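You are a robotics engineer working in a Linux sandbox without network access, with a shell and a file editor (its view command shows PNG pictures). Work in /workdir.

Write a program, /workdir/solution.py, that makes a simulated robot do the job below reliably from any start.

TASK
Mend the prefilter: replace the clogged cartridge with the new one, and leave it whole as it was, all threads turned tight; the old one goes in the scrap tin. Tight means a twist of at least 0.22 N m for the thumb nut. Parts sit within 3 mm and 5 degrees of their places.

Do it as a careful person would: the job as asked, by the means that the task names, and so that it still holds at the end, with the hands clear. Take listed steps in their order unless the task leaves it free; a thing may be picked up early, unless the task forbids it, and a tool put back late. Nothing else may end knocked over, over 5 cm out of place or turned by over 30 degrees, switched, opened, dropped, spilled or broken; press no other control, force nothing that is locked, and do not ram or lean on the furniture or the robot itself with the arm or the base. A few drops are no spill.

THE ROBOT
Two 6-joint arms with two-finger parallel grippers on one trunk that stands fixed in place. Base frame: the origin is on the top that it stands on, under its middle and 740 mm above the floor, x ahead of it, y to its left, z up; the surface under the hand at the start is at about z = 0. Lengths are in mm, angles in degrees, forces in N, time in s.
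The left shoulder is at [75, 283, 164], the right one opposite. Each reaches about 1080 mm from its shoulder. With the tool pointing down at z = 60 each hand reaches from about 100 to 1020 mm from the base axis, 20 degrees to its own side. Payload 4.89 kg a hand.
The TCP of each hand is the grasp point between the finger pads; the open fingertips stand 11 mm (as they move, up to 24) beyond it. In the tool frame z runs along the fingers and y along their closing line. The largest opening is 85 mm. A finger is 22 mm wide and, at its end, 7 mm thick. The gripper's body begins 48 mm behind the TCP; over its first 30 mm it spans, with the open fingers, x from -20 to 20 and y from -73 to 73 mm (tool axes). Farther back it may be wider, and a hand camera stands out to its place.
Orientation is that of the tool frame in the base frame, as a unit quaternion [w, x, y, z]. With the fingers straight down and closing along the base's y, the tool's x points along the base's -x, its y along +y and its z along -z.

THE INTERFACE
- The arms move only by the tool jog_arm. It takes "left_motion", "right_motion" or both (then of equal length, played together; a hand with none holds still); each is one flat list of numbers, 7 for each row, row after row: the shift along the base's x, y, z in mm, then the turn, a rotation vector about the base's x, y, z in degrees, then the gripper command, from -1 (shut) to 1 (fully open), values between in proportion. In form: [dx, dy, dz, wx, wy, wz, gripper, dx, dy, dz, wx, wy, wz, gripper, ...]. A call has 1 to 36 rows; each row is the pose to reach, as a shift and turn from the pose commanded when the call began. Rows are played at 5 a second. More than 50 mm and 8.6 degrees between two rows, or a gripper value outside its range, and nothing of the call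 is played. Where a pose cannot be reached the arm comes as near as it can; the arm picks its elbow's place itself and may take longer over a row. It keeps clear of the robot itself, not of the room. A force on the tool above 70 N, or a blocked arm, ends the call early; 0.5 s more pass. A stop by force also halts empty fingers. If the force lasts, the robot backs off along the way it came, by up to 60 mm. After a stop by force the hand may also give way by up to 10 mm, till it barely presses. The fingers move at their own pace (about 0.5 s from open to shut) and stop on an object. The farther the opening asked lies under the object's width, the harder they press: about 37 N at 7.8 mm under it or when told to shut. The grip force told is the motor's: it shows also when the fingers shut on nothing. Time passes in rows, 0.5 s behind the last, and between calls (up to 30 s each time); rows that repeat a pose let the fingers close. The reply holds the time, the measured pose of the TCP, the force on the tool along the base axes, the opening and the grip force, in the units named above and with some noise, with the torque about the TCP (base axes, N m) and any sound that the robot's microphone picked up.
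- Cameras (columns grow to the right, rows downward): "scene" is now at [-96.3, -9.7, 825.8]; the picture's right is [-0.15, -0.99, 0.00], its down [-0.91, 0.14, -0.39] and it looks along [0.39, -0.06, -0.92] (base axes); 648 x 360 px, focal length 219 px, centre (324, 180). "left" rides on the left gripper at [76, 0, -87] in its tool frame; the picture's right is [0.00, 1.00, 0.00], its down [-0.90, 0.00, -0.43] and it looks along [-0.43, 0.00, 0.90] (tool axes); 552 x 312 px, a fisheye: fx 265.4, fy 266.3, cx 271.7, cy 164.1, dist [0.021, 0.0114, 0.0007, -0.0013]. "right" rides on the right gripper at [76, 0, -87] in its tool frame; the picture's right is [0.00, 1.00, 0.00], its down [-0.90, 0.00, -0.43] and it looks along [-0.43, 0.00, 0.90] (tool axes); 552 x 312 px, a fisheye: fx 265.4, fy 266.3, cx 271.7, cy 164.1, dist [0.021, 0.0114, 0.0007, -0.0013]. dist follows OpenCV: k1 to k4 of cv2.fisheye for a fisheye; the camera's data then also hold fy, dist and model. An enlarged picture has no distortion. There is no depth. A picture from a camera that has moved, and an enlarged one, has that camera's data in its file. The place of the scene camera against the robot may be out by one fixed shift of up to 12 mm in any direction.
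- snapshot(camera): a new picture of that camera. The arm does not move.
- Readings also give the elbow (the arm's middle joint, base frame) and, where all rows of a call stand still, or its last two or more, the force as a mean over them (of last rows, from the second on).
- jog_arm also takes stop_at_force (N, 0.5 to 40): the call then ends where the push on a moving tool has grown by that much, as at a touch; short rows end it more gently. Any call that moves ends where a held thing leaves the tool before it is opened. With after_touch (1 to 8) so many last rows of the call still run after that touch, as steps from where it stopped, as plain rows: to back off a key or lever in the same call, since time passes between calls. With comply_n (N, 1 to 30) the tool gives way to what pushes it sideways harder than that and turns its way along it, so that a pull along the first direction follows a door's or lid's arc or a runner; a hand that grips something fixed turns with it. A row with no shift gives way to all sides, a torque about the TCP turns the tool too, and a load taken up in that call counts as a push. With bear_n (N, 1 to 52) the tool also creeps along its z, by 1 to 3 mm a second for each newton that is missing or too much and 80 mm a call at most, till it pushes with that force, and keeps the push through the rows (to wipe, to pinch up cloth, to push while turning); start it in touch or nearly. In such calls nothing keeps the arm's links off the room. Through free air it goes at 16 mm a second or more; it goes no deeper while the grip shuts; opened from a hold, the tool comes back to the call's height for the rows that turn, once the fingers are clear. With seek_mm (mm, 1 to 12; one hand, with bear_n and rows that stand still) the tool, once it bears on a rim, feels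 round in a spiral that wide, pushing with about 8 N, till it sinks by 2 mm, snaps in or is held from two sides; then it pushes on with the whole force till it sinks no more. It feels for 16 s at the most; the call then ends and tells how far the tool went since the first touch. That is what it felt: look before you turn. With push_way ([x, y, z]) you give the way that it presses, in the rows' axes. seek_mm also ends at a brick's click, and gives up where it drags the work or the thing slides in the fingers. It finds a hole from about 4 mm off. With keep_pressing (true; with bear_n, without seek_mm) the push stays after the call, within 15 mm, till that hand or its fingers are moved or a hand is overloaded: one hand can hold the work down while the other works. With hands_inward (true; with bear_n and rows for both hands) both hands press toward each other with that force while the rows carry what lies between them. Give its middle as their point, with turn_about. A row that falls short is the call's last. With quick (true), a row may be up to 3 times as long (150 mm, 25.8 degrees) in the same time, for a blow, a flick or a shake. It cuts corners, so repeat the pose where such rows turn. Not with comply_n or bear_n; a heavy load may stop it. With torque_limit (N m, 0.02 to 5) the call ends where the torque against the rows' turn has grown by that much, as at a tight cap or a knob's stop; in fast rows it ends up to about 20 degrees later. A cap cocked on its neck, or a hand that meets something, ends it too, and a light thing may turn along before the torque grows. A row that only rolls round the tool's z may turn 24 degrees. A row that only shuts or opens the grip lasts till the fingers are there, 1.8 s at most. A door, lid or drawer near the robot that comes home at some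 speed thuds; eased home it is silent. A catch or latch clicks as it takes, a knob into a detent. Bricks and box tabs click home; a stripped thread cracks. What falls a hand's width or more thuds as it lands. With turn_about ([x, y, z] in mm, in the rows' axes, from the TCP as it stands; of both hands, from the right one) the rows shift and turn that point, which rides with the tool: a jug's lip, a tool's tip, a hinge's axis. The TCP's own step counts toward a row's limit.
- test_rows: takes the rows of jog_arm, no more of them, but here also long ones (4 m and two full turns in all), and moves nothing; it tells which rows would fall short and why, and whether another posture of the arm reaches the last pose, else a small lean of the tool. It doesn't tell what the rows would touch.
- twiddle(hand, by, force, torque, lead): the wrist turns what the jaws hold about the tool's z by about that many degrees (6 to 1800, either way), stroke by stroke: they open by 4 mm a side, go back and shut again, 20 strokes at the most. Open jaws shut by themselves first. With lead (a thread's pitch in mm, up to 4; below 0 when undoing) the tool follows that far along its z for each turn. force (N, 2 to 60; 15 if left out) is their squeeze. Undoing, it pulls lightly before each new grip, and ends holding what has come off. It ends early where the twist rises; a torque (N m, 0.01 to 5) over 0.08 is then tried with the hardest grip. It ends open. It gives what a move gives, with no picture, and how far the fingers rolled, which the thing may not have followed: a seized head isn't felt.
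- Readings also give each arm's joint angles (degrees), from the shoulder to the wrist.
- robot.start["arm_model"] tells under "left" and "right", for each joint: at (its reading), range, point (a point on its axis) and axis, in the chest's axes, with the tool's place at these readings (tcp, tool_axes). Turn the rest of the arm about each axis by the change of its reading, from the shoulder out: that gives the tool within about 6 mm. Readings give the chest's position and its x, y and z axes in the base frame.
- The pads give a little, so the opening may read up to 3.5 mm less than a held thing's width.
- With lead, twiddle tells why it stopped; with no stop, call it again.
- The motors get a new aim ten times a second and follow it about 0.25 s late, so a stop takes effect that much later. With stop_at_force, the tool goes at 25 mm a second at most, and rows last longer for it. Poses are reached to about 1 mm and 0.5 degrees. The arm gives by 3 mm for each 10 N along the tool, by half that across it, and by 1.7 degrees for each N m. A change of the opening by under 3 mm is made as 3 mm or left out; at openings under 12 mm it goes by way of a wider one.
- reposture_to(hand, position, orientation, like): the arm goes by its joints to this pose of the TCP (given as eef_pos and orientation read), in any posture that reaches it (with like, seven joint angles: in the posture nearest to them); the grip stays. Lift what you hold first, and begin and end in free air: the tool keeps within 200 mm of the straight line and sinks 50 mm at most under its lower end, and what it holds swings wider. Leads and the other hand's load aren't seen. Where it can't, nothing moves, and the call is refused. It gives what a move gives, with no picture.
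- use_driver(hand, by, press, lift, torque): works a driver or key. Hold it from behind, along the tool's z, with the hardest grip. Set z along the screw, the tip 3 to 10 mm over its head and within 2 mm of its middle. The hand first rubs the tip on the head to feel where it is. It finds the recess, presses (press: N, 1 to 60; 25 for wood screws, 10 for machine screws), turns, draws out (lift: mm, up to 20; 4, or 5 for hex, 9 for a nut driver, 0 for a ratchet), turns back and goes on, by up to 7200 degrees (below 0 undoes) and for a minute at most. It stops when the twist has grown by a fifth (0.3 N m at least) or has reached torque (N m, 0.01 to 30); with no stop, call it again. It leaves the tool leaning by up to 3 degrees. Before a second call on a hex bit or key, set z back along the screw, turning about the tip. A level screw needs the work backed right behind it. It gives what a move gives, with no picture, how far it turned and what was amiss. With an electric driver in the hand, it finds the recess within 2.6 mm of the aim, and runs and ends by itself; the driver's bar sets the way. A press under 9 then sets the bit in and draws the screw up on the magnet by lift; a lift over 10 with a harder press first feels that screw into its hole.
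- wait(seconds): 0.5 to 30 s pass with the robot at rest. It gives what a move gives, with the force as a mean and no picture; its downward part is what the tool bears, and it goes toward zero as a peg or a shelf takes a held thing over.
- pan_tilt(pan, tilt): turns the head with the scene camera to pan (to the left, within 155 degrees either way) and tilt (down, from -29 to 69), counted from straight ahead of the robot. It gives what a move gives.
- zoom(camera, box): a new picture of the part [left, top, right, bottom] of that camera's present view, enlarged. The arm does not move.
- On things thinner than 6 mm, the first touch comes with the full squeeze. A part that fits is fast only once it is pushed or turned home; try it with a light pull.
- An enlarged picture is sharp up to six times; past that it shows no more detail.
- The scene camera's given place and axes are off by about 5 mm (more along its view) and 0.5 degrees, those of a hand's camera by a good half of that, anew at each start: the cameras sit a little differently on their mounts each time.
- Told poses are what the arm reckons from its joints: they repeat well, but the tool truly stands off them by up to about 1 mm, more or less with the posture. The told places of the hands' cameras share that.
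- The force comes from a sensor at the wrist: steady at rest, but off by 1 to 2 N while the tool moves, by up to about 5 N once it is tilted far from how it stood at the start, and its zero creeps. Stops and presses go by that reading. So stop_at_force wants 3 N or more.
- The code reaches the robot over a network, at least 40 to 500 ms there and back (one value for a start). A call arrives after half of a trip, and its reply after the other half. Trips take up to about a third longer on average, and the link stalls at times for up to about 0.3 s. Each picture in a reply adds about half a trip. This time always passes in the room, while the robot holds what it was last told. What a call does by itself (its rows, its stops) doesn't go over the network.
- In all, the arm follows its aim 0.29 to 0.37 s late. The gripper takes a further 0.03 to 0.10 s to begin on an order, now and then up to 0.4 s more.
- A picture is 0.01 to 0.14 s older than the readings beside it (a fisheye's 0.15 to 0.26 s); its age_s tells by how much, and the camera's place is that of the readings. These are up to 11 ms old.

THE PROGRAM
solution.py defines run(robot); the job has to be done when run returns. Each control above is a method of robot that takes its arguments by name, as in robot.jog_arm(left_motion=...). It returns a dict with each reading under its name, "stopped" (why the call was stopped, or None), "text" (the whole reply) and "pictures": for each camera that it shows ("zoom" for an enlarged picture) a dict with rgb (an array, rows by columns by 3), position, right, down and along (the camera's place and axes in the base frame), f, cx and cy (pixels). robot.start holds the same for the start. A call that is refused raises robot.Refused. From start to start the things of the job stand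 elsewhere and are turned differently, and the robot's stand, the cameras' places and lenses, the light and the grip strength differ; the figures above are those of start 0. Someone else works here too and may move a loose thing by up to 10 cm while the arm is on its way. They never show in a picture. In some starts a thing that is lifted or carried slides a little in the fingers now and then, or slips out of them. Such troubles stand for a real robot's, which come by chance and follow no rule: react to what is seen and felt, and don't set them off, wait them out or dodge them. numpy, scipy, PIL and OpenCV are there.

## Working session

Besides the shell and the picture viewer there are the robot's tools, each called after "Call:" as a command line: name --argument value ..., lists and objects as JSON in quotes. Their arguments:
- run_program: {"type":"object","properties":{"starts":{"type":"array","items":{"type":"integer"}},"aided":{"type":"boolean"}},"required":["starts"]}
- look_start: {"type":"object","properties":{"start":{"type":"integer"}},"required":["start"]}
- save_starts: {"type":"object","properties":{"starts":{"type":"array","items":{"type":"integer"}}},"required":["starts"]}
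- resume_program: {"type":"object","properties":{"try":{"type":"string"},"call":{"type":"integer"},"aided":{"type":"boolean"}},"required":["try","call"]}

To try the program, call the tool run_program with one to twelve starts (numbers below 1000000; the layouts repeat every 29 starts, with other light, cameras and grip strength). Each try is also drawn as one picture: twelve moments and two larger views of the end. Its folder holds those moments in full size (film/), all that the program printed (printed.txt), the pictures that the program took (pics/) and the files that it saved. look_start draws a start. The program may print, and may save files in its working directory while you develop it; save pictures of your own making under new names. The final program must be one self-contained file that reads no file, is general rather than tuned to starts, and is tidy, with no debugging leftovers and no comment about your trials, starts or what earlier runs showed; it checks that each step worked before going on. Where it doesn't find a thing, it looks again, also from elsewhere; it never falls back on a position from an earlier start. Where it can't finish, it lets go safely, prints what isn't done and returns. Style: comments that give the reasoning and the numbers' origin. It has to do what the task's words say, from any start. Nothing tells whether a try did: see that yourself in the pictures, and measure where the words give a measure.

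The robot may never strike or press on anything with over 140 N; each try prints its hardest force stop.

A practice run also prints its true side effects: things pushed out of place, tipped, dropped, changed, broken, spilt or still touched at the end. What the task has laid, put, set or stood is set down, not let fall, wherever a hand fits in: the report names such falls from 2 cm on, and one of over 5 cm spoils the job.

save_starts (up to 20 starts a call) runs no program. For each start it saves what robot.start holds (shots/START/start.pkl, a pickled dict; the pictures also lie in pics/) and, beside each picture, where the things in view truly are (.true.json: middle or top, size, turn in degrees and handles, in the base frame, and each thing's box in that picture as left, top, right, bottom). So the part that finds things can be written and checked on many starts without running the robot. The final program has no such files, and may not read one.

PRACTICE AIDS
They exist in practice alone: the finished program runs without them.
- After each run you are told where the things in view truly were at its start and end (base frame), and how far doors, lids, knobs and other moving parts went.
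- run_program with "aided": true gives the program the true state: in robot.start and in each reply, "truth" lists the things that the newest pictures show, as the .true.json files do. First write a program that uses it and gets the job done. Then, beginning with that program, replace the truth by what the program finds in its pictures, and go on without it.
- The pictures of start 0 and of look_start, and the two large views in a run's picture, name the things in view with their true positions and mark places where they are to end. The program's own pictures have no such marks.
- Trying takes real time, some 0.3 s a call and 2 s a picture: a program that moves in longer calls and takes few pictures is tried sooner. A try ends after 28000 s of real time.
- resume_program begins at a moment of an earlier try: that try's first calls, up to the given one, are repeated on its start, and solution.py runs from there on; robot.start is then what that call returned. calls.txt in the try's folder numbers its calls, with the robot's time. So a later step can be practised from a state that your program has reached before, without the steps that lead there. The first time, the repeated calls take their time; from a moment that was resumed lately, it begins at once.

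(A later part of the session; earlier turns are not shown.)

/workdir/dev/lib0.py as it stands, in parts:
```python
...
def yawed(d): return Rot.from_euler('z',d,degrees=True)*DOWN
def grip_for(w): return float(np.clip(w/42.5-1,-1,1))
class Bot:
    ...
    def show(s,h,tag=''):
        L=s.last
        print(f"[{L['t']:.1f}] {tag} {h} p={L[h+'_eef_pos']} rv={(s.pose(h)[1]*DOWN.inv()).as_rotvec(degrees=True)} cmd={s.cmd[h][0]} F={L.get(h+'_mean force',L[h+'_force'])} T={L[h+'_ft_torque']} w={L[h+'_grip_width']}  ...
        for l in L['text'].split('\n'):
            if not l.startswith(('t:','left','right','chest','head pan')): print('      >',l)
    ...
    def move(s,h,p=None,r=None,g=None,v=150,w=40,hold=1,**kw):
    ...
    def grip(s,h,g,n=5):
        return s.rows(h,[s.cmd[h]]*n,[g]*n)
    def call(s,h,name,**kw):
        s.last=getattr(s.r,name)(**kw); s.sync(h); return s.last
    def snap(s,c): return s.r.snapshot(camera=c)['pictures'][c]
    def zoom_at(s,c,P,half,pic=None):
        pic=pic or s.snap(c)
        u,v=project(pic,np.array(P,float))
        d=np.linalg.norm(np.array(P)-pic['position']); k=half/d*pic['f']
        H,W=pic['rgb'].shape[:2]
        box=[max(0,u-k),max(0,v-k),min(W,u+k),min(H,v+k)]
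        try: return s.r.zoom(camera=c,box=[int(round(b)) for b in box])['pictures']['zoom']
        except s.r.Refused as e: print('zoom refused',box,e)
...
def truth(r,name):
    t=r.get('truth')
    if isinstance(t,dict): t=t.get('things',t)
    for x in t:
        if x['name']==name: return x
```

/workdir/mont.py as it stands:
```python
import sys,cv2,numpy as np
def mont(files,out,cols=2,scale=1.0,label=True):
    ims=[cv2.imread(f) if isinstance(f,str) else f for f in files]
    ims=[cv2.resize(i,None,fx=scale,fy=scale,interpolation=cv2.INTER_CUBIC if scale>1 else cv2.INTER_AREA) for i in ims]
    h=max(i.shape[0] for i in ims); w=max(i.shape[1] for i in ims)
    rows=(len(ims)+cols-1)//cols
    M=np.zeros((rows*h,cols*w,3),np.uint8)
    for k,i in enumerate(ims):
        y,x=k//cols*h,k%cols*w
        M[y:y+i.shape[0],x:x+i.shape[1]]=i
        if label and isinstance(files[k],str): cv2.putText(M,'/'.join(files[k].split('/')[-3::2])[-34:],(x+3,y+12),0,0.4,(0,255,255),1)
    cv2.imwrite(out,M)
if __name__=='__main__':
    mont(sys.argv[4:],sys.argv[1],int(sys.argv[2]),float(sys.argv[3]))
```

```bash
cd /workdir; ls runs/004_start0/pics/*.png | xargs -n1 basename | tr '\n' ' '; cd runs/004_start0/pics; python3 ../../../mont.py /tmp/m.png 3 1.0 $(ls *zoom.png | sed -n '1,4p;8,9p') $(ls *zoom.png | sed -n '11p') $(ls *_left.png | tail -1) $(ls *_right.png | tail -1)
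```

```text
000_left.png 000_right.png 000_scene.png 004_right.png 005_zoom.png 006_zoom.png 007_zoom.png 009_left.png 011_zoom.png 013_left.png 014_zoom.png 017_left.png 018_zoom.png 020_left.png 021_zoom.png 024_left.png 025_zoom.png 028_left.png 029_zoom.png 031_zoom.png 032_left.png 036_zoom.png 037_left.png 
```

View /tmp/m.png

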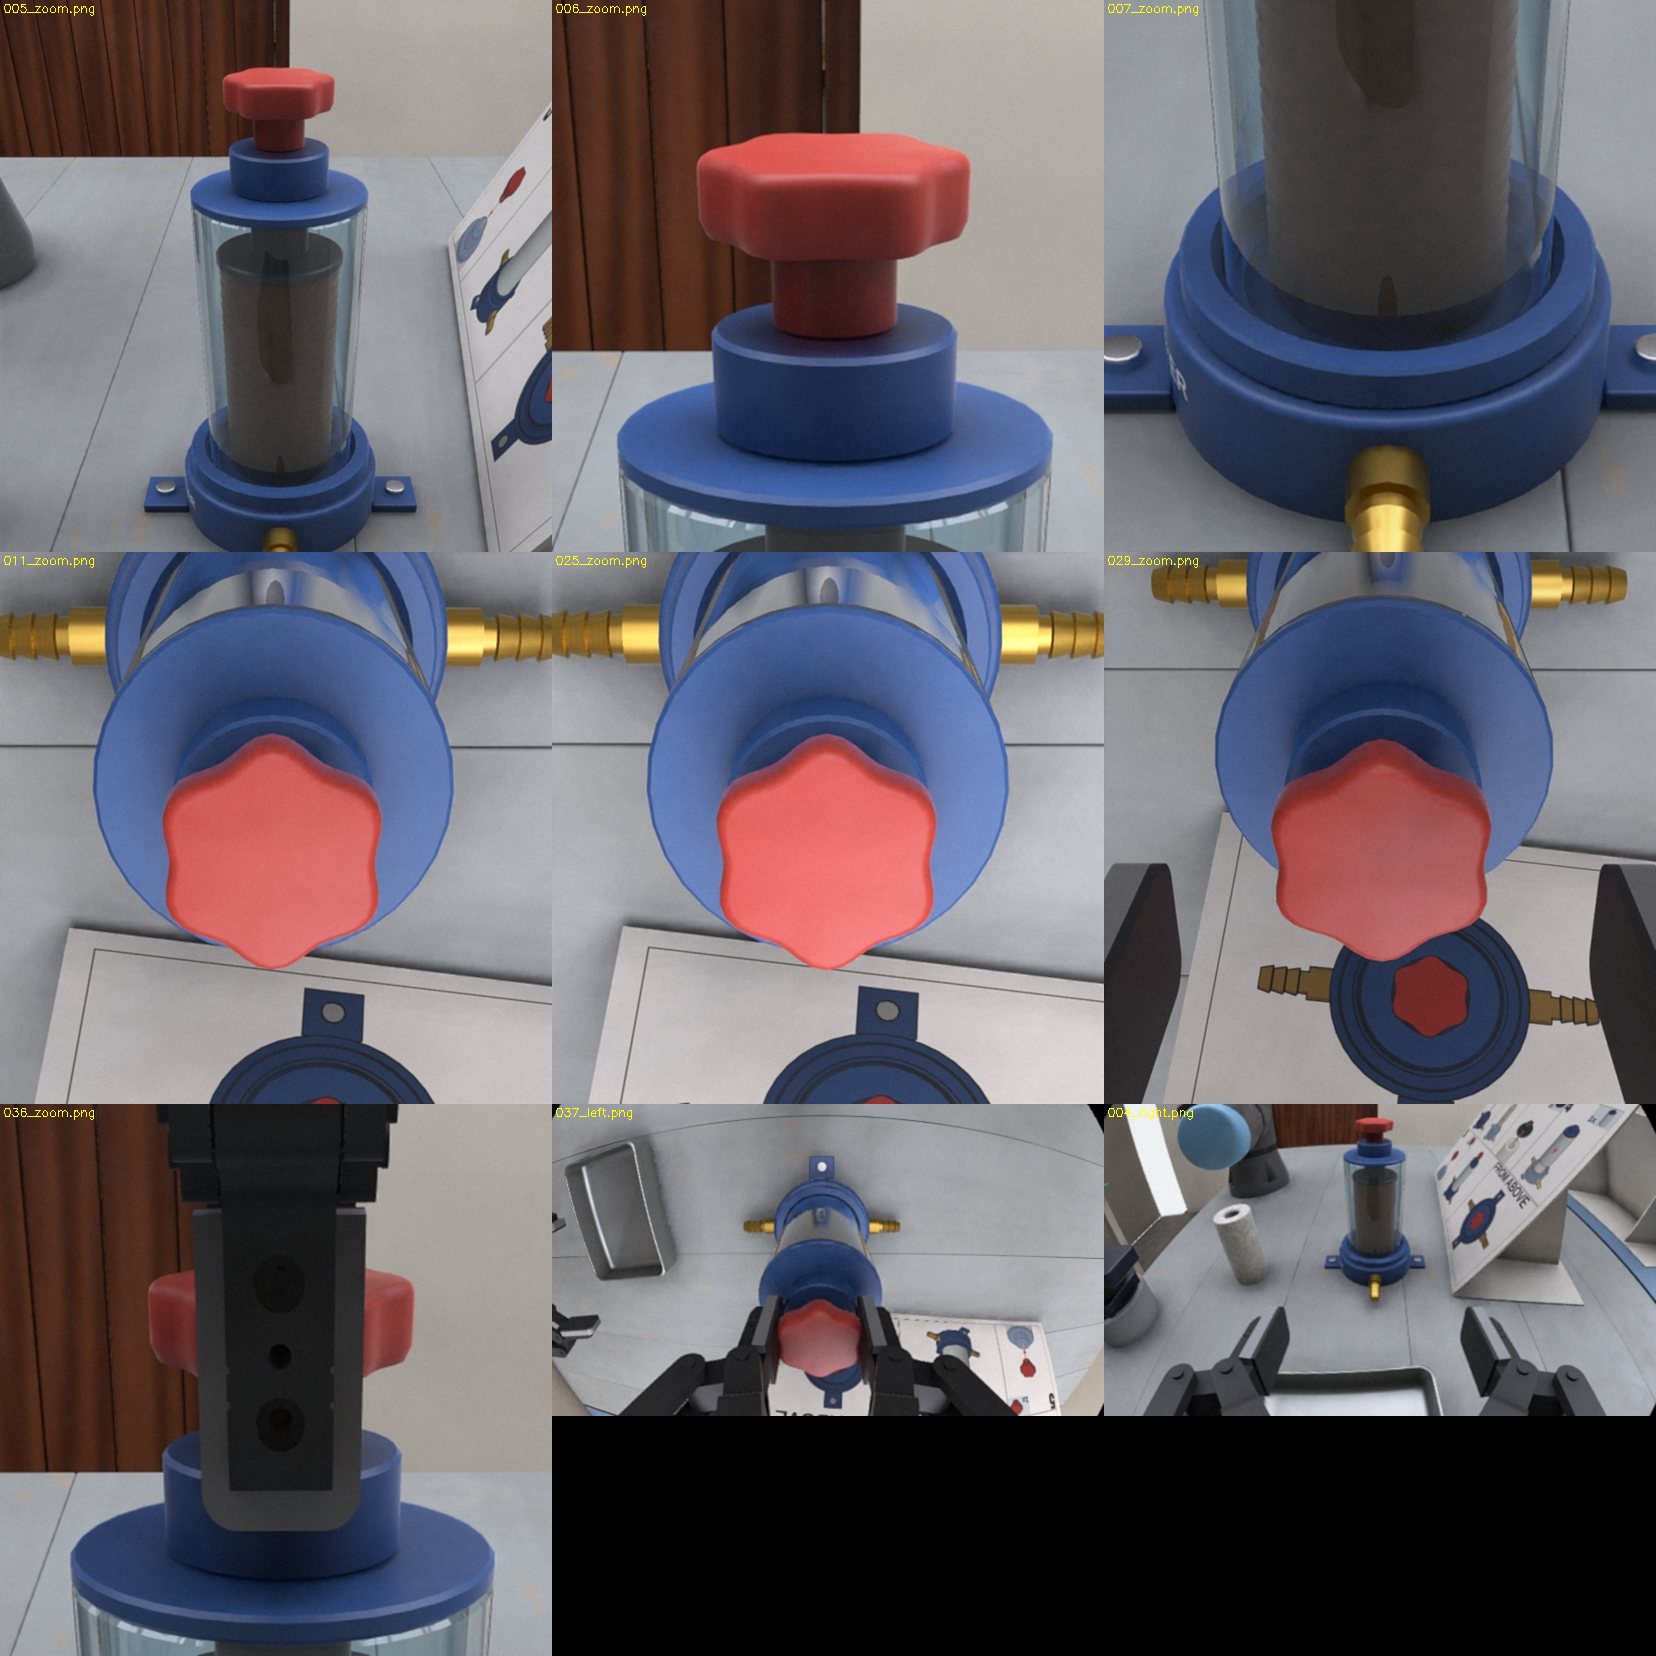

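```bash
cd /workdir; cat > dev/e2.py <<'E'
def T(b,*names):
    for n in names:
        t=truth(b.last,n)
        print('      truth',n,t and (t['centre'],t['yaw'],t['tilt'],t['foot_top_z']))
def run(robot):
    b=Bot(robot)
    F=np.array([340.,120.,0])
    pr=b.snap('right')
    b.grip('left',grip_for(50))
    b.move('left',F+[0,0,190],yawed(0),v=50,hold=3); b.show('left')
    for k in range(4):
        b.call('left','twiddle',hand='left',by=-720,force=30,lead=-1.0,torque=1.0); b.show('left','tw'); print(b.last['left_joint angles']); T(b,'thumb nut')
        b.zoom_at('right',F+[0,0,175],40,pr)
        b.g['left']=grip_for(b.last['left_grip_width'])
        if b.last['left_grasp_force']>5: break
E
cat dev/lib0.py dev/e2.py > solution.py
```

```text
(no output)
```

Call:
resume_program --try "004_start0" --call 31 --aided true

```text
start 0: the program ran to its end; ended at 257 s after 11 calls; force stops 0; side effects: rf knob is still touched; picture: runs/005_start0/film.png
truly, at the start (base frame, mm): new cartridge middle [171.0, 98.0, 48.0], turned 122.0 degrees; sealing disc middle [340.0, 120.0, 130.0], turned -90.0 degrees; filter housing middle [340.0, 120.0, 94.0], turned -90.0 degrees; thumb nut middle [340.0, 120.0, 173.0], turned -90.0 degrees; clogged cartridge middle [340.0, 120.0, 74.0], turned -90.0 degrees; scrap top [317.0, -116.0, 4.0], turned 4.0 degrees; leaflet middle [555.0, 251.0, 133.0], turned -98.0 degrees; scrap tin middle [317.0, -116.0, 18.0], turned 4.0 degrees
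truly, at the end (base frame, mm): new cartridge middle [171.0, 98.0, 48.0], turned 122.0 degrees; sealing disc middle [340.0, 120.0, 130.0], turned -90.0 degrees; filter housing middle [340.0, 120.0, 94.0], turned -90.0 degrees; thumb nut middle [340.0, 120.0, 185.0], turned 32.0 degrees; clogged cartridge middle [340.0, 120.0, 74.0], turned -90.0 degrees; scrap top [317.0, -116.0, 4.0], turned 4.0 degrees; scrap tin middle [317.0, -116.0, 18.0], turned 4.0 degrees; leaflet middle [555.0, 251.0, 133.0], turned -98.0 degrees
[43.4]  left p=[340.0, 120.2, 189.8] rv=[ 0.    0.34 -0.11] cmd=[340. 120. 190.] F=[0.11, 0.34, 0.43] T=[-0.07, 0.07, -0.02] w=50.2 gf=0.1 stop=None
[108.6] tw left p=[340.2, 120.0, 191.8] rv=[0.23 0.92 0.23] cmd=[340.2 120.  191.8] F=[0.09, 0.28, 0.63] T=[-0.06, 0.01, 0.0] w=55.1 gf=0.0 stop=None
      > fingers rolled: -720.0
      > strokes: 6
[27.8, -9.7, 0.0, 121.8, 111.2, 89.8, 28.0]
      truth thumb nut ([340.0, 120.0, 175.0], -90.0, 0, [164.0, 186.0])
[176.7] tw left p=[339.7, 120.1, 195.3] rv=[-1.26  0.8   1.03] cmd=[339.7 120.1 195.3] F=[-0.21, -0.24, 1.09] T=[0.01, -0.05, -0.01] w=55.1 gf=0.1 stop=None
      > fingers rolled: -720.0
      > strokes: 6
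[27.0, -10.6, 0.0, 122.2, 111.5, 88.5, 28.0]
      truth thumb nut ([340.0, 120.0, 177.0], -89.0, 0, [166.0, 188.0])
[247.6] tw left p=[340.3, 120.4, 197.7] rv=[-1.15  0.57  1.6 ] cmd=[340.3 120.4 197.7] F=[-0.33, -0.27, 0.46] T=[0.07, -0.04, 0.0] w=55.1 gf=0.0 stop=None
      > fingers rolled: -720.0
      > strokes: 6
[27.0, -10.8, 0.0, 122.0, 111.3, 88.7, 28.7]
      truth thumb nut ([340.0, 120.0, 179.0], -88.0, 0, [168.0, 190.0])
[256.5] tw left p=[340.5, 120.2, 203.7] rv=[ -0.28   1.53 121.58] cmd=[340.5 120.2 203.7] F=[0.3, 0.0, 0.5] T=[-0.01, 0.04, -0.02] w=37.6 gf=36.6 stop=it has come off its thread and is still held
      > fingers rolled: -120.0
      > strokes: 2
      > stopped: it has come off its thread and is still held
[27.0, -11.2, 0.0, 121.4, 110.4, 88.8, 148.6]
      truth thumb nut ([340.0, 120.0, 185.0], 32.0, 2, [173.0, 197.0])
```

```bash
cd /workdir; cat > dev/e3.py <<'E'
def T(b,*names):
    for n in names:
        t=truth(b.last,n)
        print('      truth',n,t and (t['centre'],t['yaw'],t['tilt'],t['foot_top_z']))
def run(robot):
    b=Bot(robot)
    F=np.array([340.,120.,0])
    pr=b.snap('right')
    b.move('left',F+[0,0,230],yawed(120),v=50,hold=3); b.show('left')
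    b.zoom_at('right',F+[0,0,180],45,pr)
    b.move('left',F+[0,0,230],yawed(0))
    N=np.array([230,230,0.])
    b.move('left',N+[0,0,230]); b.move('left',N+[0,0,45]); b.show('left');T(b,'thumb nut')
    b.move('left',N+[0,0,20],v=10,stop_at_force=4); b.show('left','touch');T(b,'thumb nut')
    b.grip('left',grip_for(60)); b.show('left');T(b,'thumb nut')
    b.move('left',N+[0,0,230]);
    b.move('left',F+[0,0,230]); b.zoom_at('left',F+[0,0,162],40)
    b.move('left',F+[0,0,172],v=60,hold=2); b.show('left')
    b.grip('left',-1); b.show('left','grip')
    b.zoom_at('right',F+[0,0,165],45,pr)
    for z in (175,180,190,250,330):
        b.move('left',F+[0,0,z],v=50,hold=4); b.show('left');T(b,'filter housing','sealing disc','clogged cartridge')
    b.zoom_at('right',F+[0,0,150],45,pr)
    b.zoom_at('right',F+[0,0,30],55,pr)
    b.snap('left')
    H=np.array([310,300,0.])
    b.move('left',H+[0,0,330]); b.move('left',H+[0,0,160]); b.show('left');T(b,'filter housing')
    b.move('left',H+[0,0,130],v=10,stop_at_force=4); b.show('left','touch');T(b,'filter housing')
    b.grip('left',grip_for(60)); b.show('left');T(b,'filter housing')
    b.move('left',H+[0,0,230]); b.move('left',F+[0,0,230],hold=3); b.zoom_at('left',F+[0,0,135],40)
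E
cat dev/lib0.py dev/e3.py > solution.py
```

```text
(no output)
```

Call:
resume_program --try "005_start0" --call 42 --aided true

```text
start 0: the program ran to its end; ended at 310 s after 31 calls; force stops 0; side effects: none; picture: runs/006_start0/film.png
truly, at the start (base frame, mm): new cartridge middle [171.0, 98.0, 48.0], turned 122.0 degrees; sealing disc middle [340.0, 120.0, 130.0], turned -90.0 degrees; filter housing middle [340.0, 120.0, 94.0], turned -90.0 degrees; thumb nut middle [340.0, 120.0, 173.0], turned -90.0 degrees; clogged cartridge middle [340.0, 120.0, 74.0], turned -90.0 degrees; scrap top [317.0, -116.0, 4.0], turned 4.0 degrees; leaflet middle [555.0, 251.0, 133.0], turned -98.0 degrees; scrap tin middle [317.0, -116.0, 18.0], turned 4.0 degrees
truly, at the end (base frame, mm): new cartridge middle [171.0, 98.0, 48.0], turned 122.0 degrees; sealing disc middle [340.0, 120.0, 130.0], turned -90.0 degrees; filter housing middle [310.0, 300.0, 68.0], turned -90.0 degrees; thumb nut middle [230.0, 230.0, 11.0], turned -81.0 degrees; clogged cartridge middle [340.0, 120.0, 74.0], turned -90.0 degrees; scrap top [317.0, -116.0, 4.0], turned 4.0 degrees; scrap tin middle [317.0, -116.0, 18.0], turned 4.0 degrees; leaflet middle [555.0, 251.0, 133.0], turned -98.0 degrees
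9.6] rv=[-0.11 -0.23  0.34] cmd=[340. 120. 180.] F=[0.04, 0.63, -0.57] T=[-0.09, 0.01, -0.02] w=36.1 gf=36.2 stop=None
      truth filter housing ([340.0, 120.0, 101.0], -90.0, 0, [33.0, 169.0])
      truth sealing disc ([340.0, 120.0, 130.0], -90.0, 0, [121.0, 139.0])
      truth clogged cartridge ([340.0, 120.0, 74.0], -90.0, 0, [26.0, 121.0])
[288.3]  left p=[339.9, 120.6, 189.9] rv=[-0.11 -0.23  0.34] cmd=[340. 120. 190.] F=[-0.11, 0.62, -0.35] T=[-0.09, 0.01, -0.02] w=36.1 gf=36.8 stop=None
      truth filter housing ([340.0, 120.0, 111.0], -90.0, 0, [43.0, 179.0])
      truth sealing disc ([340.0, 120.0, 130.0], -90.0, 0, [121.0, 139.0])
      truth clogged cartridge ([340.0, 120.0, 74.0], -90.0, 0, [26.0, 121.0])
[291.1]  left p=[339.9, 120.7, 250.1] rv=[-0.11 -0.23  0.34] cmd=[340. 120. 250.] F=[0.01, 0.21, -1.06] T=[-0.04, 0.03, -0.03] w=36.1 gf=36.4 stop=None
      truth filter housing ([340.0, 121.0, 171.0], -90.0, 0, [103.0, 239.0])
      truth sealing disc ([340.0, 120.0, 130.0], -90.0, 0, [121.0, 139.0])
      truth clogged cartridge ([340.0, 120.0, 74.0], -90.0, 0, [26.0, 121.0])
[294.3]  left p=[339.7, 120.9, 330.2] rv=[-0.11 -0.23  0.34] cmd=[340. 120. 330.] F=[-0.05, 0.1, -0.73] T=[-0.04, 0.02, -0.02] w=36.1 gf=36.3 stop=None
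      truth filter housing ([339.0, 121.0, 252.0], -90.0, 0, [184.0, 320.0])
      truth sealing disc ([340.0, 120.0, 130.0], -90.0, 0, [121.0, 139.0])
      truth clogged cartridge ([340.0, 120.0, 74.0], -90.0, 0, [26.0, 121.0])
[299.9]  left p=[310.4, 300.3, 160.3] rv=[-0.11 -0.34  0.34] cmd=[310. 300. 160.] F=[-0.1, 0.3, 0.0] T=[-0.07, 0.0, 0.01] w=36.1 gf=36.3 stop=None
      truth filter housing ([310.0, 300.0, 82.0], -90.0, 0, [14.0, 150.0])
[302.5] touch left p=[310.0, 300.6, 146.6] rv=[-0.23 -0.34  0.34] cmd=[310.  300.6 146.6] F=[-0.2, 0.6, 1.5] T=[-0.08, -0.04, 0.02] w=36.1 gf=36.4 stop=stopped in row 9 (left hand): the force on the tool changed by as much as was asked; the commanded pose now lies on the row's line, as far along as the tool got
      > stopped in row 9 (left hand): the force on the tool changed by as much as was asked; the commanded pose now lies on the row's line, as far along as the tool got
      truth filter housing ([310.0, 300.0, 68.0], -90.0, 0, [0.0, 136.0])
[304.5]  left p=[310.0, 300.6, 146.6] rv=[-0.23 -0.34  0.34] cmd=[310.  300.6 146.6] F=[-0.21, 0.52, 1.43] T=[-0.07, -0.03, 0.01] w=60.4 gf=0.0 stop=None
      truth filter housing ([310.0, 300.0, 68.0], -90.0, 0, [0.0, 136.0])
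```

```bash
cd /workdir; ls runs; head -c 5000 runs/006_start0/printed.txt | cut -c1-230; cd runs/006_start0/pics; ls *.png | tr '\n' ' '; python3 ../../../mont.py /tmp/m.png 3 0.8 $(ls *zoom.png | tail -6)
```

```text
003_start0
004_start0
005_start0
006_start0
[259.2]  left p=[340.0, 120.1, 229.8] rv=[  0.14  -0.28 120.  ] cmd=[340. 120. 230.] F=[0.03, 0.55, 0.51] T=[-0.1, 0.0, -0.02] w=37.6 gf=37.2 stop=None
[268.2]  left p=[229.3, 229.9, 45.1] rv=[-0.23 -0.34  0.34] cmd=[230. 230.  45.] F=[-0.6, 0.0, 0.7] T=[-0.02, -0.06, 0.0] w=37.2 gf=36.9 stop=None
      truth thumb nut ([230.0, 230.0, 27.0], -81.0, 1, [15.0, 38.0])
[271.0] touch left p=[229.8, 229.8, 29.5] rv=[-0.11 -0.23  0.34] cmd=[229.8 229.8  29.5] F=[0.1, 0.1, 0.8] T=[-0.02, 0.02, 0.0] w=37.2 gf=36.8 stop=stopped in row 11 (left hand): the force on the tool changed by as much as was ask
      > stopped in row 11 (left hand): the force on the tool changed by as much as was asked; the commanded pose now lies on the row's line, as far along as the tool got
      truth thumb nut ([230.0, 230.0, 11.0], -81.0, 1, [0.0, 23.0])
[273.0]  left p=[229.8, 229.8, 29.5] rv=[-0.11 -0.23  0.34] cmd=[229.8 229.8  29.5] F=[0.4, 0.1, 1.11] T=[-0.02, 0.05, -0.01] w=60.0 gf=0.1 stop=None
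      truth thumb nut ([230.0, 230.0, 11.0], -81.0, 0, [0.0, 22.0])
[280.5]  left p=[340.3, 120.1, 172.4] rv=[-0.11 -0.23  0.34] cmd=[340. 120. 172.] F=[0.62, 0.23, 1.04] T=[-0.08, 0.11, 0.01] w=60.0 gf=0.0 stop=None
[282.5] grip left p=[340.2, 120.3, 172.6] rv=[-0.23 -0.34  0.34] cmd=[340. 120. 172.] F=[-0.04, 1.04, 3.04] T=[-0.11, 0.06, -0.01] w=36.1 gf=36.5 stop=None
[284.7]  left p=[340.2, 120.6, 174.3] rv=[-0.11 -0.23  0.34] cmd=[340. 120. 175.] F=[0.05, 0.35, -0.73] T=[-0.07, 0.02, -0.01] w=36.1 gf=36.6 stop=None
      truth filter housing ([340.0, 120.0, 96.0], -90.0, 0, [28.0, 164.0])
      truth sealing disc ([340.0, 120.0, 130.0], -90.0, 0, [121.0, 139.0])
      truth clogged cartridge ([340.0, 120.0, 74.0], -90.0, 0, [26.0, 121.0])
[286.5]  left p=[340.0, 120.3, 179.6] rv=[-0.11 -0.23  0.34] cmd=[340. 120. 180.] F=[0.04, 0.63, -0.57] T=[-0.09, 0.01, -0.02] w=36.1 gf=36.2 stop=None
      truth filter housing ([340.0, 120.0, 101.0], -90.0, 0, [33.0, 169.0])
      truth sealing disc ([340.0, 120.0, 130.0], -90.0, 0, [121.0, 139.0])
      truth clogged cartridge ([340.0, 120.0, 74.0], -90.0, 0, [26.0, 121.0])
[288.3]  left p=[339.9, 120.6, 189.9] rv=[-0.11 -0.23  0.34] cmd=[340. 120. 190.] F=[-0.11, 0.62, -0.35] T=[-0.09, 0.01, -0.02] w=36.1 gf=36.8 stop=None
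      truth filter housing ([340.0, 120.0, 111.0], -90.0, 0, [43.0, 179.0])
      truth sealing disc ([340.0, 120.0, 130.0], -90.0, 0, [121.0, 139.0])
      truth clogged cartridge ([340.0, 120.0, 74.0], -90.0, 0, [26.0, 121.0])
[291.1]  left p=[339.9, 120.7, 250.1] rv=[-0.11 -0.23  0.34] cmd=[340. 120. 250.] F=[0.01, 0.21, -1.06] T=[-0.04, 0.03, -0.03] w=36.1 gf=36.4 stop=None
      truth filter housing ([340.0, 121.0, 171.0], -90.0, 0, [103.0, 239.0])
      truth sealing disc ([340.0, 120.0, 130.0], -90.0, 0, [121.0, 139.0])
      truth clogged cartridge ([340.0, 120.0, 74.0], -90.0, 0, [26.0, 121.0])
[294.3]  left p=[339.7, 120.9, 330.2] rv=[-0.11 -0.23  0.34] cmd=[340. 120. 330.] F=[-0.05, 0.1, -0.73] T=[-0.04, 0.02, -0.02] w=36.1 gf=36.3 stop=None
      truth filter housing ([339.0, 121.0, 252.0], -90.0, 0, [184.0, 320.0])
      truth sealing disc ([340.0, 120.0, 130.0], -90.0, 0, [121.0, 139.0])
      truth clogged cartridge ([340.0, 120.0, 74.0], -90.0, 0, [26.0, 121.0])
[299.9]  left p=[310.4, 300.3, 160.3] rv=[-0.11 -0.34  0.34] cmd=[310. 300. 160.] F=[-0.1, 0.3, 0.0] T=[-0.07, 0.0, 0.01] w=36.1 gf=36.3 stop=None
      truth filter housing ([310.0, 300.0, 82.0], -90.0, 0, [14.0, 150.0])
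[302.5] touch left p=[310.0, 300.6, 146.6] rv=[-0.23 -0.34  0.34] cmd=[310.  300.6 146.6] F=[-0.2, 0.6, 1.5] T=[-0.08, -0.04, 0.02] w=36.1 gf=36.4 stop=stopped in row 9 (left hand): the force on the tool changed by as much as was 
      > stopped in row 9 (left hand): the force on the tool changed by as much as was asked; the commanded pose now lies on the row's line, as far along as the tool got
      truth filter housing ([310.0, 300.0, 68.0], -90.0, 0, [0.0, 136.0])
[304.5]  left p=[310.0, 300.6, 146.6] rv=[-0.23 -0.34  0.34] cmd=[310.  300.6 146.6] F=[-0.21, 0.52, 1.43] T=[-0.07, -0.03, 0.01] w=60.4 gf=0.0 stop=None
      truth filter housing ([310.0, 300.0, 68.0], -90.0, 0, [0.0, 136.0])
054_zoom.png 055_right.png 057_zoom.png 067_left.png 068_zoom.png 071_zoom.png 078_zoom.png 079_zoom.png 080_left.png 087_left.png 088_zoom.png 
```

View /tmp/m.png

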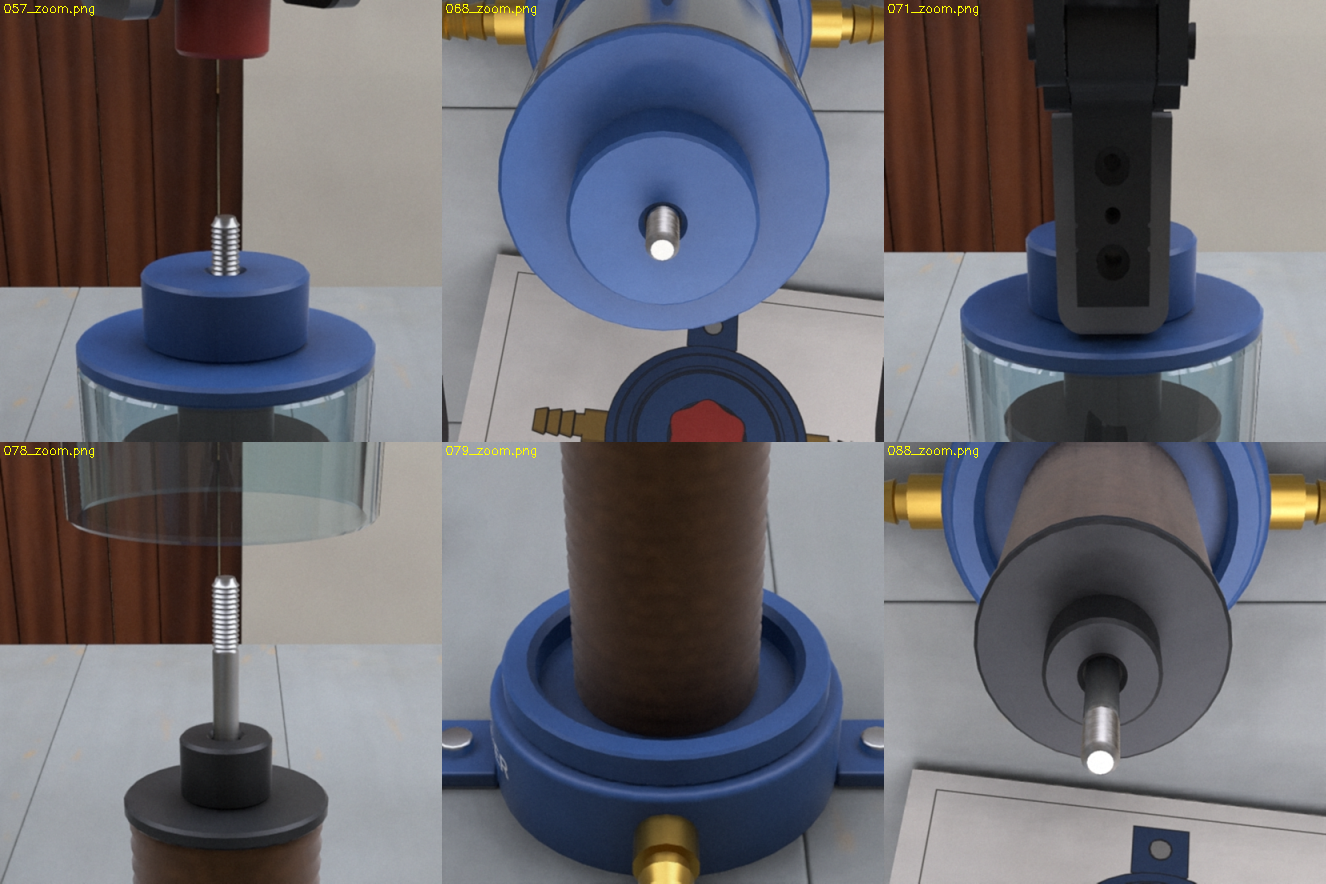

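```bash
cd /workdir
cat > dev/e4.py <<'E'
def T(b,*names):
    for n in names:
        t=truth(b.last,n)
        print('      truth',n,t and (t['centre'],t['yaw'],t['tilt'],t['foot_top_z']))
def run(robot):
    b=Bot(robot); b.cmd['left']=(b.cmd['left'][0],yawed(0))
    F=np.array([340.,120.,0])
    pr=b.snap('right')
    b.move('left',F+[0,0,190],g=grip_for(45))
    b.move('left',F+[0,0,151],v=50,hold=3); b.show('left')
    b.grip('left',-1); b.show('left','grip'); T(b,'sealing disc')
    b.zoom_at('right',F+[0,0,150],45,pr)
    for z in (155,165,215):
        b.move('left',F+[0,0,z],v=40,hold=4); b.show('left');T(b,'sealing disc','clogged cartridge')
    b.zoom_at('right',F+[0,0,165],55,pr); b.zoom_at('left',F+[0,0,195],40)
    D=np.array([230,150,0.])
    b.move('left',D+[0,0,215]); b.move('left',D+[0,0,45]);
    b.move('left',D+[0,0,20],v=10,stop_at_force=4); b.show('left','touch');T(b,'sealing disc')
    b.grip('left',grip_for(45)); T(b,'sealing disc')
    b.move('left',D+[0,0,215]); b.move('left',F+[0,0,215],g=grip_for(70),hold=3); b.zoom_at('left',F+[0,0,130],40)
    b.move('left',F+[0,0,140],v=60)
    b.move('left',F+[0,0,110],v=10,stop_at_force=4); b.show('left','palm touch')
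    b.move('left',b.cmd['left'][0]+[0,0,3],hold=2)
    b.grip('left',-1); b.show('left','grip'); T(b,'clogged cartridge')
    b.zoom_at('right',F+[0,0,135],55,pr)
    z0=b.cmd['left'][0][2]
    for z in (3,8,20,165):
        b.move('left',F+[0,0,z0+z],v=50,hold=4); b.show('left');T(b,'clogged cartridge')
    b.zoom_at('right',F+[0,0,35],45,pr); b.snap('left')
    b.move('right',b.cmd['right'][0]+[0,-200,150]);
    S=np.array([317,-116,0.])
    b.move('left',S+[0,0,z0+165]); b.move('left',S+[0,0,z0]);
    b.move('left',S+[0,0,z0-40],v=10,stop_at_force=4); b.show('left','touch');T(b,'clogged cartridge')
    b.grip('left',1); T(b,'clogged cartridge')
    b.move('left',S+[0,0,230]); b.move('left',F+[0,0,230],hold=3); b.zoom_at('left',F+[0,0,40],55)
    b.move('right',b.cmd['right'][0]-[0,-200,150]);
    C=np.array([171,98,0.])
    b.move('left',C+[0,0,230]); b.move('left',C+[0,0,160],g=grip_for(70),hold=3); b.zoom_at('left',C+[0,0,90],45); print(b.last['left_joint angles'])
    b.move('left',C+[0,0,z0-26],v=60,hold=2); b.grip('left',-1); b.show('left','grip'); T(b,'new cartridge')
    b.move('left',C+[0,0,z0+165]); b.move('left',F+[0,0,z0+165],hold=3); b.show('left'); T(b,'new cartridge'); b.zoom_at('right',F+[0,0,190],45,pr);b.snap('left')
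E
cat dev/lib0.py dev/e4.py > solution.py; tail -1 runs/006_start0/calls.txt
```

```text
73 309.5 s zoom
```

Call:
resume_program --try "006_start0" --call 73 --aided true

```text
start 0: the program ran to its end; ended at 392 s after 50 calls; force stops 1, the hardest at 124 N; side effects: rf cartridge is still touched; rf clogged is still touched; picture: runs/007_start0/film.png
truly, at the start (base frame, mm): new cartridge middle [171.0, 98.0, 48.0], turned 122.0 degrees; sealing disc middle [340.0, 120.0, 130.0], turned -90.0 degrees; filter housing middle [340.0, 120.0, 94.0], turned -90.0 degrees; thumb nut middle [340.0, 120.0, 173.0], turned -90.0 degrees; clogged cartridge middle [340.0, 120.0, 74.0], turned -90.0 degrees; scrap top [317.0, -116.0, 4.0], turned 4.0 degrees; leaflet middle [555.0, 251.0, 133.0], turned -98.0 degrees; scrap tin middle [317.0, -116.0, 18.0], turned 4.0 degrees
truly, at the end (base frame, mm): new cartridge middle [341.0, 120.0, 238.0], turned 122.0 degrees; sealing disc middle [231.0, 150.0, 9.0], turned -90.0 degrees; filter housing middle [309.0, 301.0, 68.0], turned -90.0 degrees; thumb nut middle [230.0, 230.0, 11.0], turned -89.0 degrees; clogged cartridge middle [315.0, -108.0, 55.0], turned -90.0 degrees; scrap top [317.0, -116.0, 4.0], turned 4.0 degrees; scrap tin middle [317.0, -116.0, 18.0], turned 4.0 degrees; leaflet middle [555.0, 251.0, 133.0], turned -98.0 degrees
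 0.2, 1.19] T=[-0.04, 0.03, -0.01] w=47.9 gf=36.2 stop=None
      truth clogged cartridge ([340.0, 120.0, 74.0], -90.0, 0, [26.0, 121.0])
[348.4]  left p=[339.9, 119.7, 129.6] rv=[-0.11  0.11  0.34] cmd=[340.  120.  129.8] F=[-0.03, 0.82, -0.3] T=[-0.13, 0.08, -0.01] w=47.9 gf=36.9 stop=None
      truth clogged cartridge ([341.0, 120.0, 76.0], -90.0, 0, [29.0, 124.0])
[350.2]  left p=[340.1, 119.3, 134.4] rv=[-0.11  0.    0.34] cmd=[340.  120.  134.8] F=[-0.32, 0.08, -0.67] T=[-0.03, -0.07, -0.01] w=47.9 gf=36.9 stop=None
      truth clogged cartridge ([341.0, 120.0, 81.0], -90.0, 0, [33.0, 129.0])
[352.2]  left p=[339.8, 119.9, 146.4] rv=[-0.11  0.    0.34] cmd=[340.  120.  146.8] F=[-0.15, 0.14, -0.62] T=[-0.03, -0.03, -0.02] w=47.9 gf=36.7 stop=None
      truth clogged cartridge ([341.0, 120.0, 93.0], -90.0, 0, [45.0, 141.0])
[356.8]  left p=[339.4, 120.0, 291.6] rv=[-0.11  0.    0.34] cmd=[340.  120.  291.8] F=[0.13, 0.12, -0.61] T=[0.0, 0.03, -0.02] w=47.9 gf=36.8 stop=None
      truth clogged cartridge ([340.0, 120.0, 238.0], -90.0, 0, [191.0, 286.0])
[367.6] touch left p=[316.6, -116.2, 105.0] rv=[-0.11  0.    0.34] cmd=[ 316.6 -116.2  105. ] F=[0.3, 0.6, 0.8] T=[-0.09, 0.04, 0.02] w=47.9 gf=36.5 stop=stopped in row 14 (left hand): the force on the tool changed by as much as was asked; the commanded pose now lies on the row's line, as far along as the tool got
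      > hardest press of base, trunk or arm so far: 61 N
      > stops so far: 1
      > stopped in row 14 (left hand): the force on the tool changed by as much as was asked; the commanded pose now lies on the row's line, as far along as the tool got
      truth clogged cartridge ([317.0, -116.0, 52.0], -90.0, 0, [4.0, 99.0])
      truth clogged cartridge ([317.0, -116.0, 52.0], -90.0, 0, [4.0, 99.0])
[47.8, -20.0, 0.0, 134.3, 114.3, 89.9, 48.2]
[386.6] grip left p=[169.8, 97.8, 101.4] rv=[-0.11  0.    0.34] cmd=[171.   98.  100.8] F=[0.57, 0.9, 0.99] T=[-0.11, 0.12, 0.0] w=47.9 gf=36.9 stop=None
      > hardest press of base, trunk or arm so far: 61 N
      > stops so far: 2, the hardest at 124 N
      truth new cartridge ([171.0, 98.0, 48.0], 122.0, 0, [0.0, 95.0])
[391.6]  left p=[339.0, 119.9, 292.0] rv=[-0.11  0.    0.34] cmd=[340.  120.  291.8] F=[0.19, 0.7, -0.12] T=[-0.15, -0.03, 0.0] w=47.9 gf=36.3 stop=None
      > hardest press of base, trunk or arm so far: 61 N
      > stops so far: 2, the hardest at 124 N
      truth new cartridge ([341.0, 120.0, 238.0], 122.0, 0, [190.0, 285.0])
```

```bash
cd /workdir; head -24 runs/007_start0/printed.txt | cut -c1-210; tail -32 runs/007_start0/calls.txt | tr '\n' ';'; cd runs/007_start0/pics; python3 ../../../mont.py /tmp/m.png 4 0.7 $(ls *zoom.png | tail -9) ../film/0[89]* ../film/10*
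```

```text
[313.3]  left p=[340.0, 120.1, 151.2] rv=[0.   0.   0.34] cmd=[340. 120. 151.] F=[0.13, 0.66, 1.23] T=[-0.12, 0.04, 0.01] w=45.2 gf=0.1 stop=None
[315.5] grip left p=[340.0, 120.1, 151.3] rv=[0.   0.   0.34] cmd=[340. 120. 151.] F=[0.07, 0.66, 1.51] T=[-0.09, 0.03, 0.0] w=22.0 gf=36.5 stop=None
      truth sealing disc ([340.0, 120.0, 130.0], -90.0, 0, [121.0, 139.0])
[317.6]  left p=[339.8, 120.0, 155.3] rv=[0.   0.   0.34] cmd=[340. 120. 155.] F=[0.17, 0.53, 0.25] T=[-0.1, 0.03, -0.01] w=22.0 gf=36.6 stop=None
      truth sealing disc ([340.0, 120.0, 134.0], -90.0, 0, [125.0, 143.0])
      truth clogged cartridge ([340.0, 120.0, 74.0], -90.0, 0, [26.0, 121.0])
[319.6]  left p=[340.0, 120.4, 164.5] rv=[0.   0.   0.34] cmd=[340. 120. 165.] F=[-0.16, 0.5, 0.35] T=[-0.07, -0.02, -0.02] w=22.0 gf=36.8 stop=None
      truth sealing disc ([340.0, 120.0, 144.0], -90.0, 0, [134.0, 153.0])
      truth clogged cartridge ([340.0, 120.0, 74.0], -90.0, 0, [26.0, 121.0])
[322.6]  left p=[340.7, 120.1, 214.9] rv=[0.   0.   0.34] cmd=[340. 120. 215.] F=[-0.32, 0.55, 0.29] T=[-0.08, 0.0, -0.02] w=22.0 gf=37.0 stop=None
      truth sealing disc ([340.0, 120.0, 194.0], -90.0, 0, [185.0, 203.0])
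      truth clogged cartridge ([340.0, 120.0, 74.0], -90.0, 0, [26.0, 121.0])
[330.3] touch left p=[231.0, 149.9, 30.1] rv=[0.   0.   0.34] cmd=[231.  149.9  30.1] F=[-0.3, 0.5, 1.0] T=[-0.11, -0.04, 0.02] w=22.0 gf=36.6 stop=stopped in row 10 (left hand): the force on the tool changed b
      > stopped in row 10 (left hand): the force on the tool changed by as much as was asked; the commanded pose now lies on the row's line, as far along as the tool got
      truth sealing disc ([231.0, 150.0, 9.0], -90.0, 0, [0.0, 18.0])
      truth sealing disc ([231.0, 150.0, 9.0], -90.0, 0, [0.0, 18.0])
[342.9] palm touch left p=[339.3, 119.9, 123.8] rv=[0.   0.   0.34] cmd=[339.3 119.9 123.8] F=[0.2, 0.0, 1.4] T=[-0.01, 0.05, 0.02] w=69.5 gf=0.1 stop=stopped in row 11 (left hand): the force on the tool change
      > stopped in row 11 (left hand): the force on the tool changed by as much as was asked; the commanded pose now lies on the row's line, as far along as the tool got
[346.3] grip left p=[339.2, 119.8, 127.1] rv=[-0.11  0.    0.34] cmd=[339.3 119.9 126.8] F=[0.04, 0.2, 1.19] T=[-0.04, 0.03, -0.01] w=47.9 gf=36.2 stop=None
      truth clogged cartridge ([340.0, 120.0, 74.0], -90.0, 0, [26.0, 121.0])
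[348.4]  left p=[339.9, 119.7, 129.6] rv=[-0.11  0.11  0.34] cmd=[340.  120.  129.8] F=[-0.03, 0.82, -0.3] T=[-0.13, 0.08, -0.01] w=47.9 gf=36.9 stop=None
      truth clogged cartridge ([341.0, 120.0, 76.0], -90.0, 0, [29.0, 124.0])
[350.2]  left p=[340.1, 119.3, 134.4] rv=[-0.11  0.    0.34] cmd=[340.  120.  134.8] F=[-0.32, 0.08, -0.67] T=[-0.03, -0.07, -0.01] w=47.9 gf=36.9 stop=None
      truth clogged cartridge ([341.0, 120.0, 81.0], -90.0, 0, [33.0, 129.0])
92 337.5 s zoom;93 340.0 s jog_arm;94 342.9 s jog_arm;95 344.3 s jog_arm;96 346.3 s jog_arm;97 346.5 s zoom;98 348.4 s jog_arm;99 350.2 s jog_arm;100 352.2 s jog_arm;101 356.8 s jog_arm;102 357.1 s zoom;103 357.4 s snapshot;104 359.2 s jog_arm;105 361.8 s jog_arm;106 364.0 s jog_arm;107 367.6 s jog_arm;108 369.6 s jog_arm;109 371.6 s jog_arm;110 374.6 s jog_arm;111 374.8 s snapshot;112 375.1 s zoom;113 377.5 s jog_arm;114 379.7 s jog_arm;115 381.7 s jog_arm;116 381.9 s snapshot;117 382.2 s zoom;118 384.5 s jog_arm;119 386.6 s jog_arm;120 389.0 s jog_arm;121 391.6 s jog_arm;122 391.9 s zoom;123 392.2 s snapshot;
```

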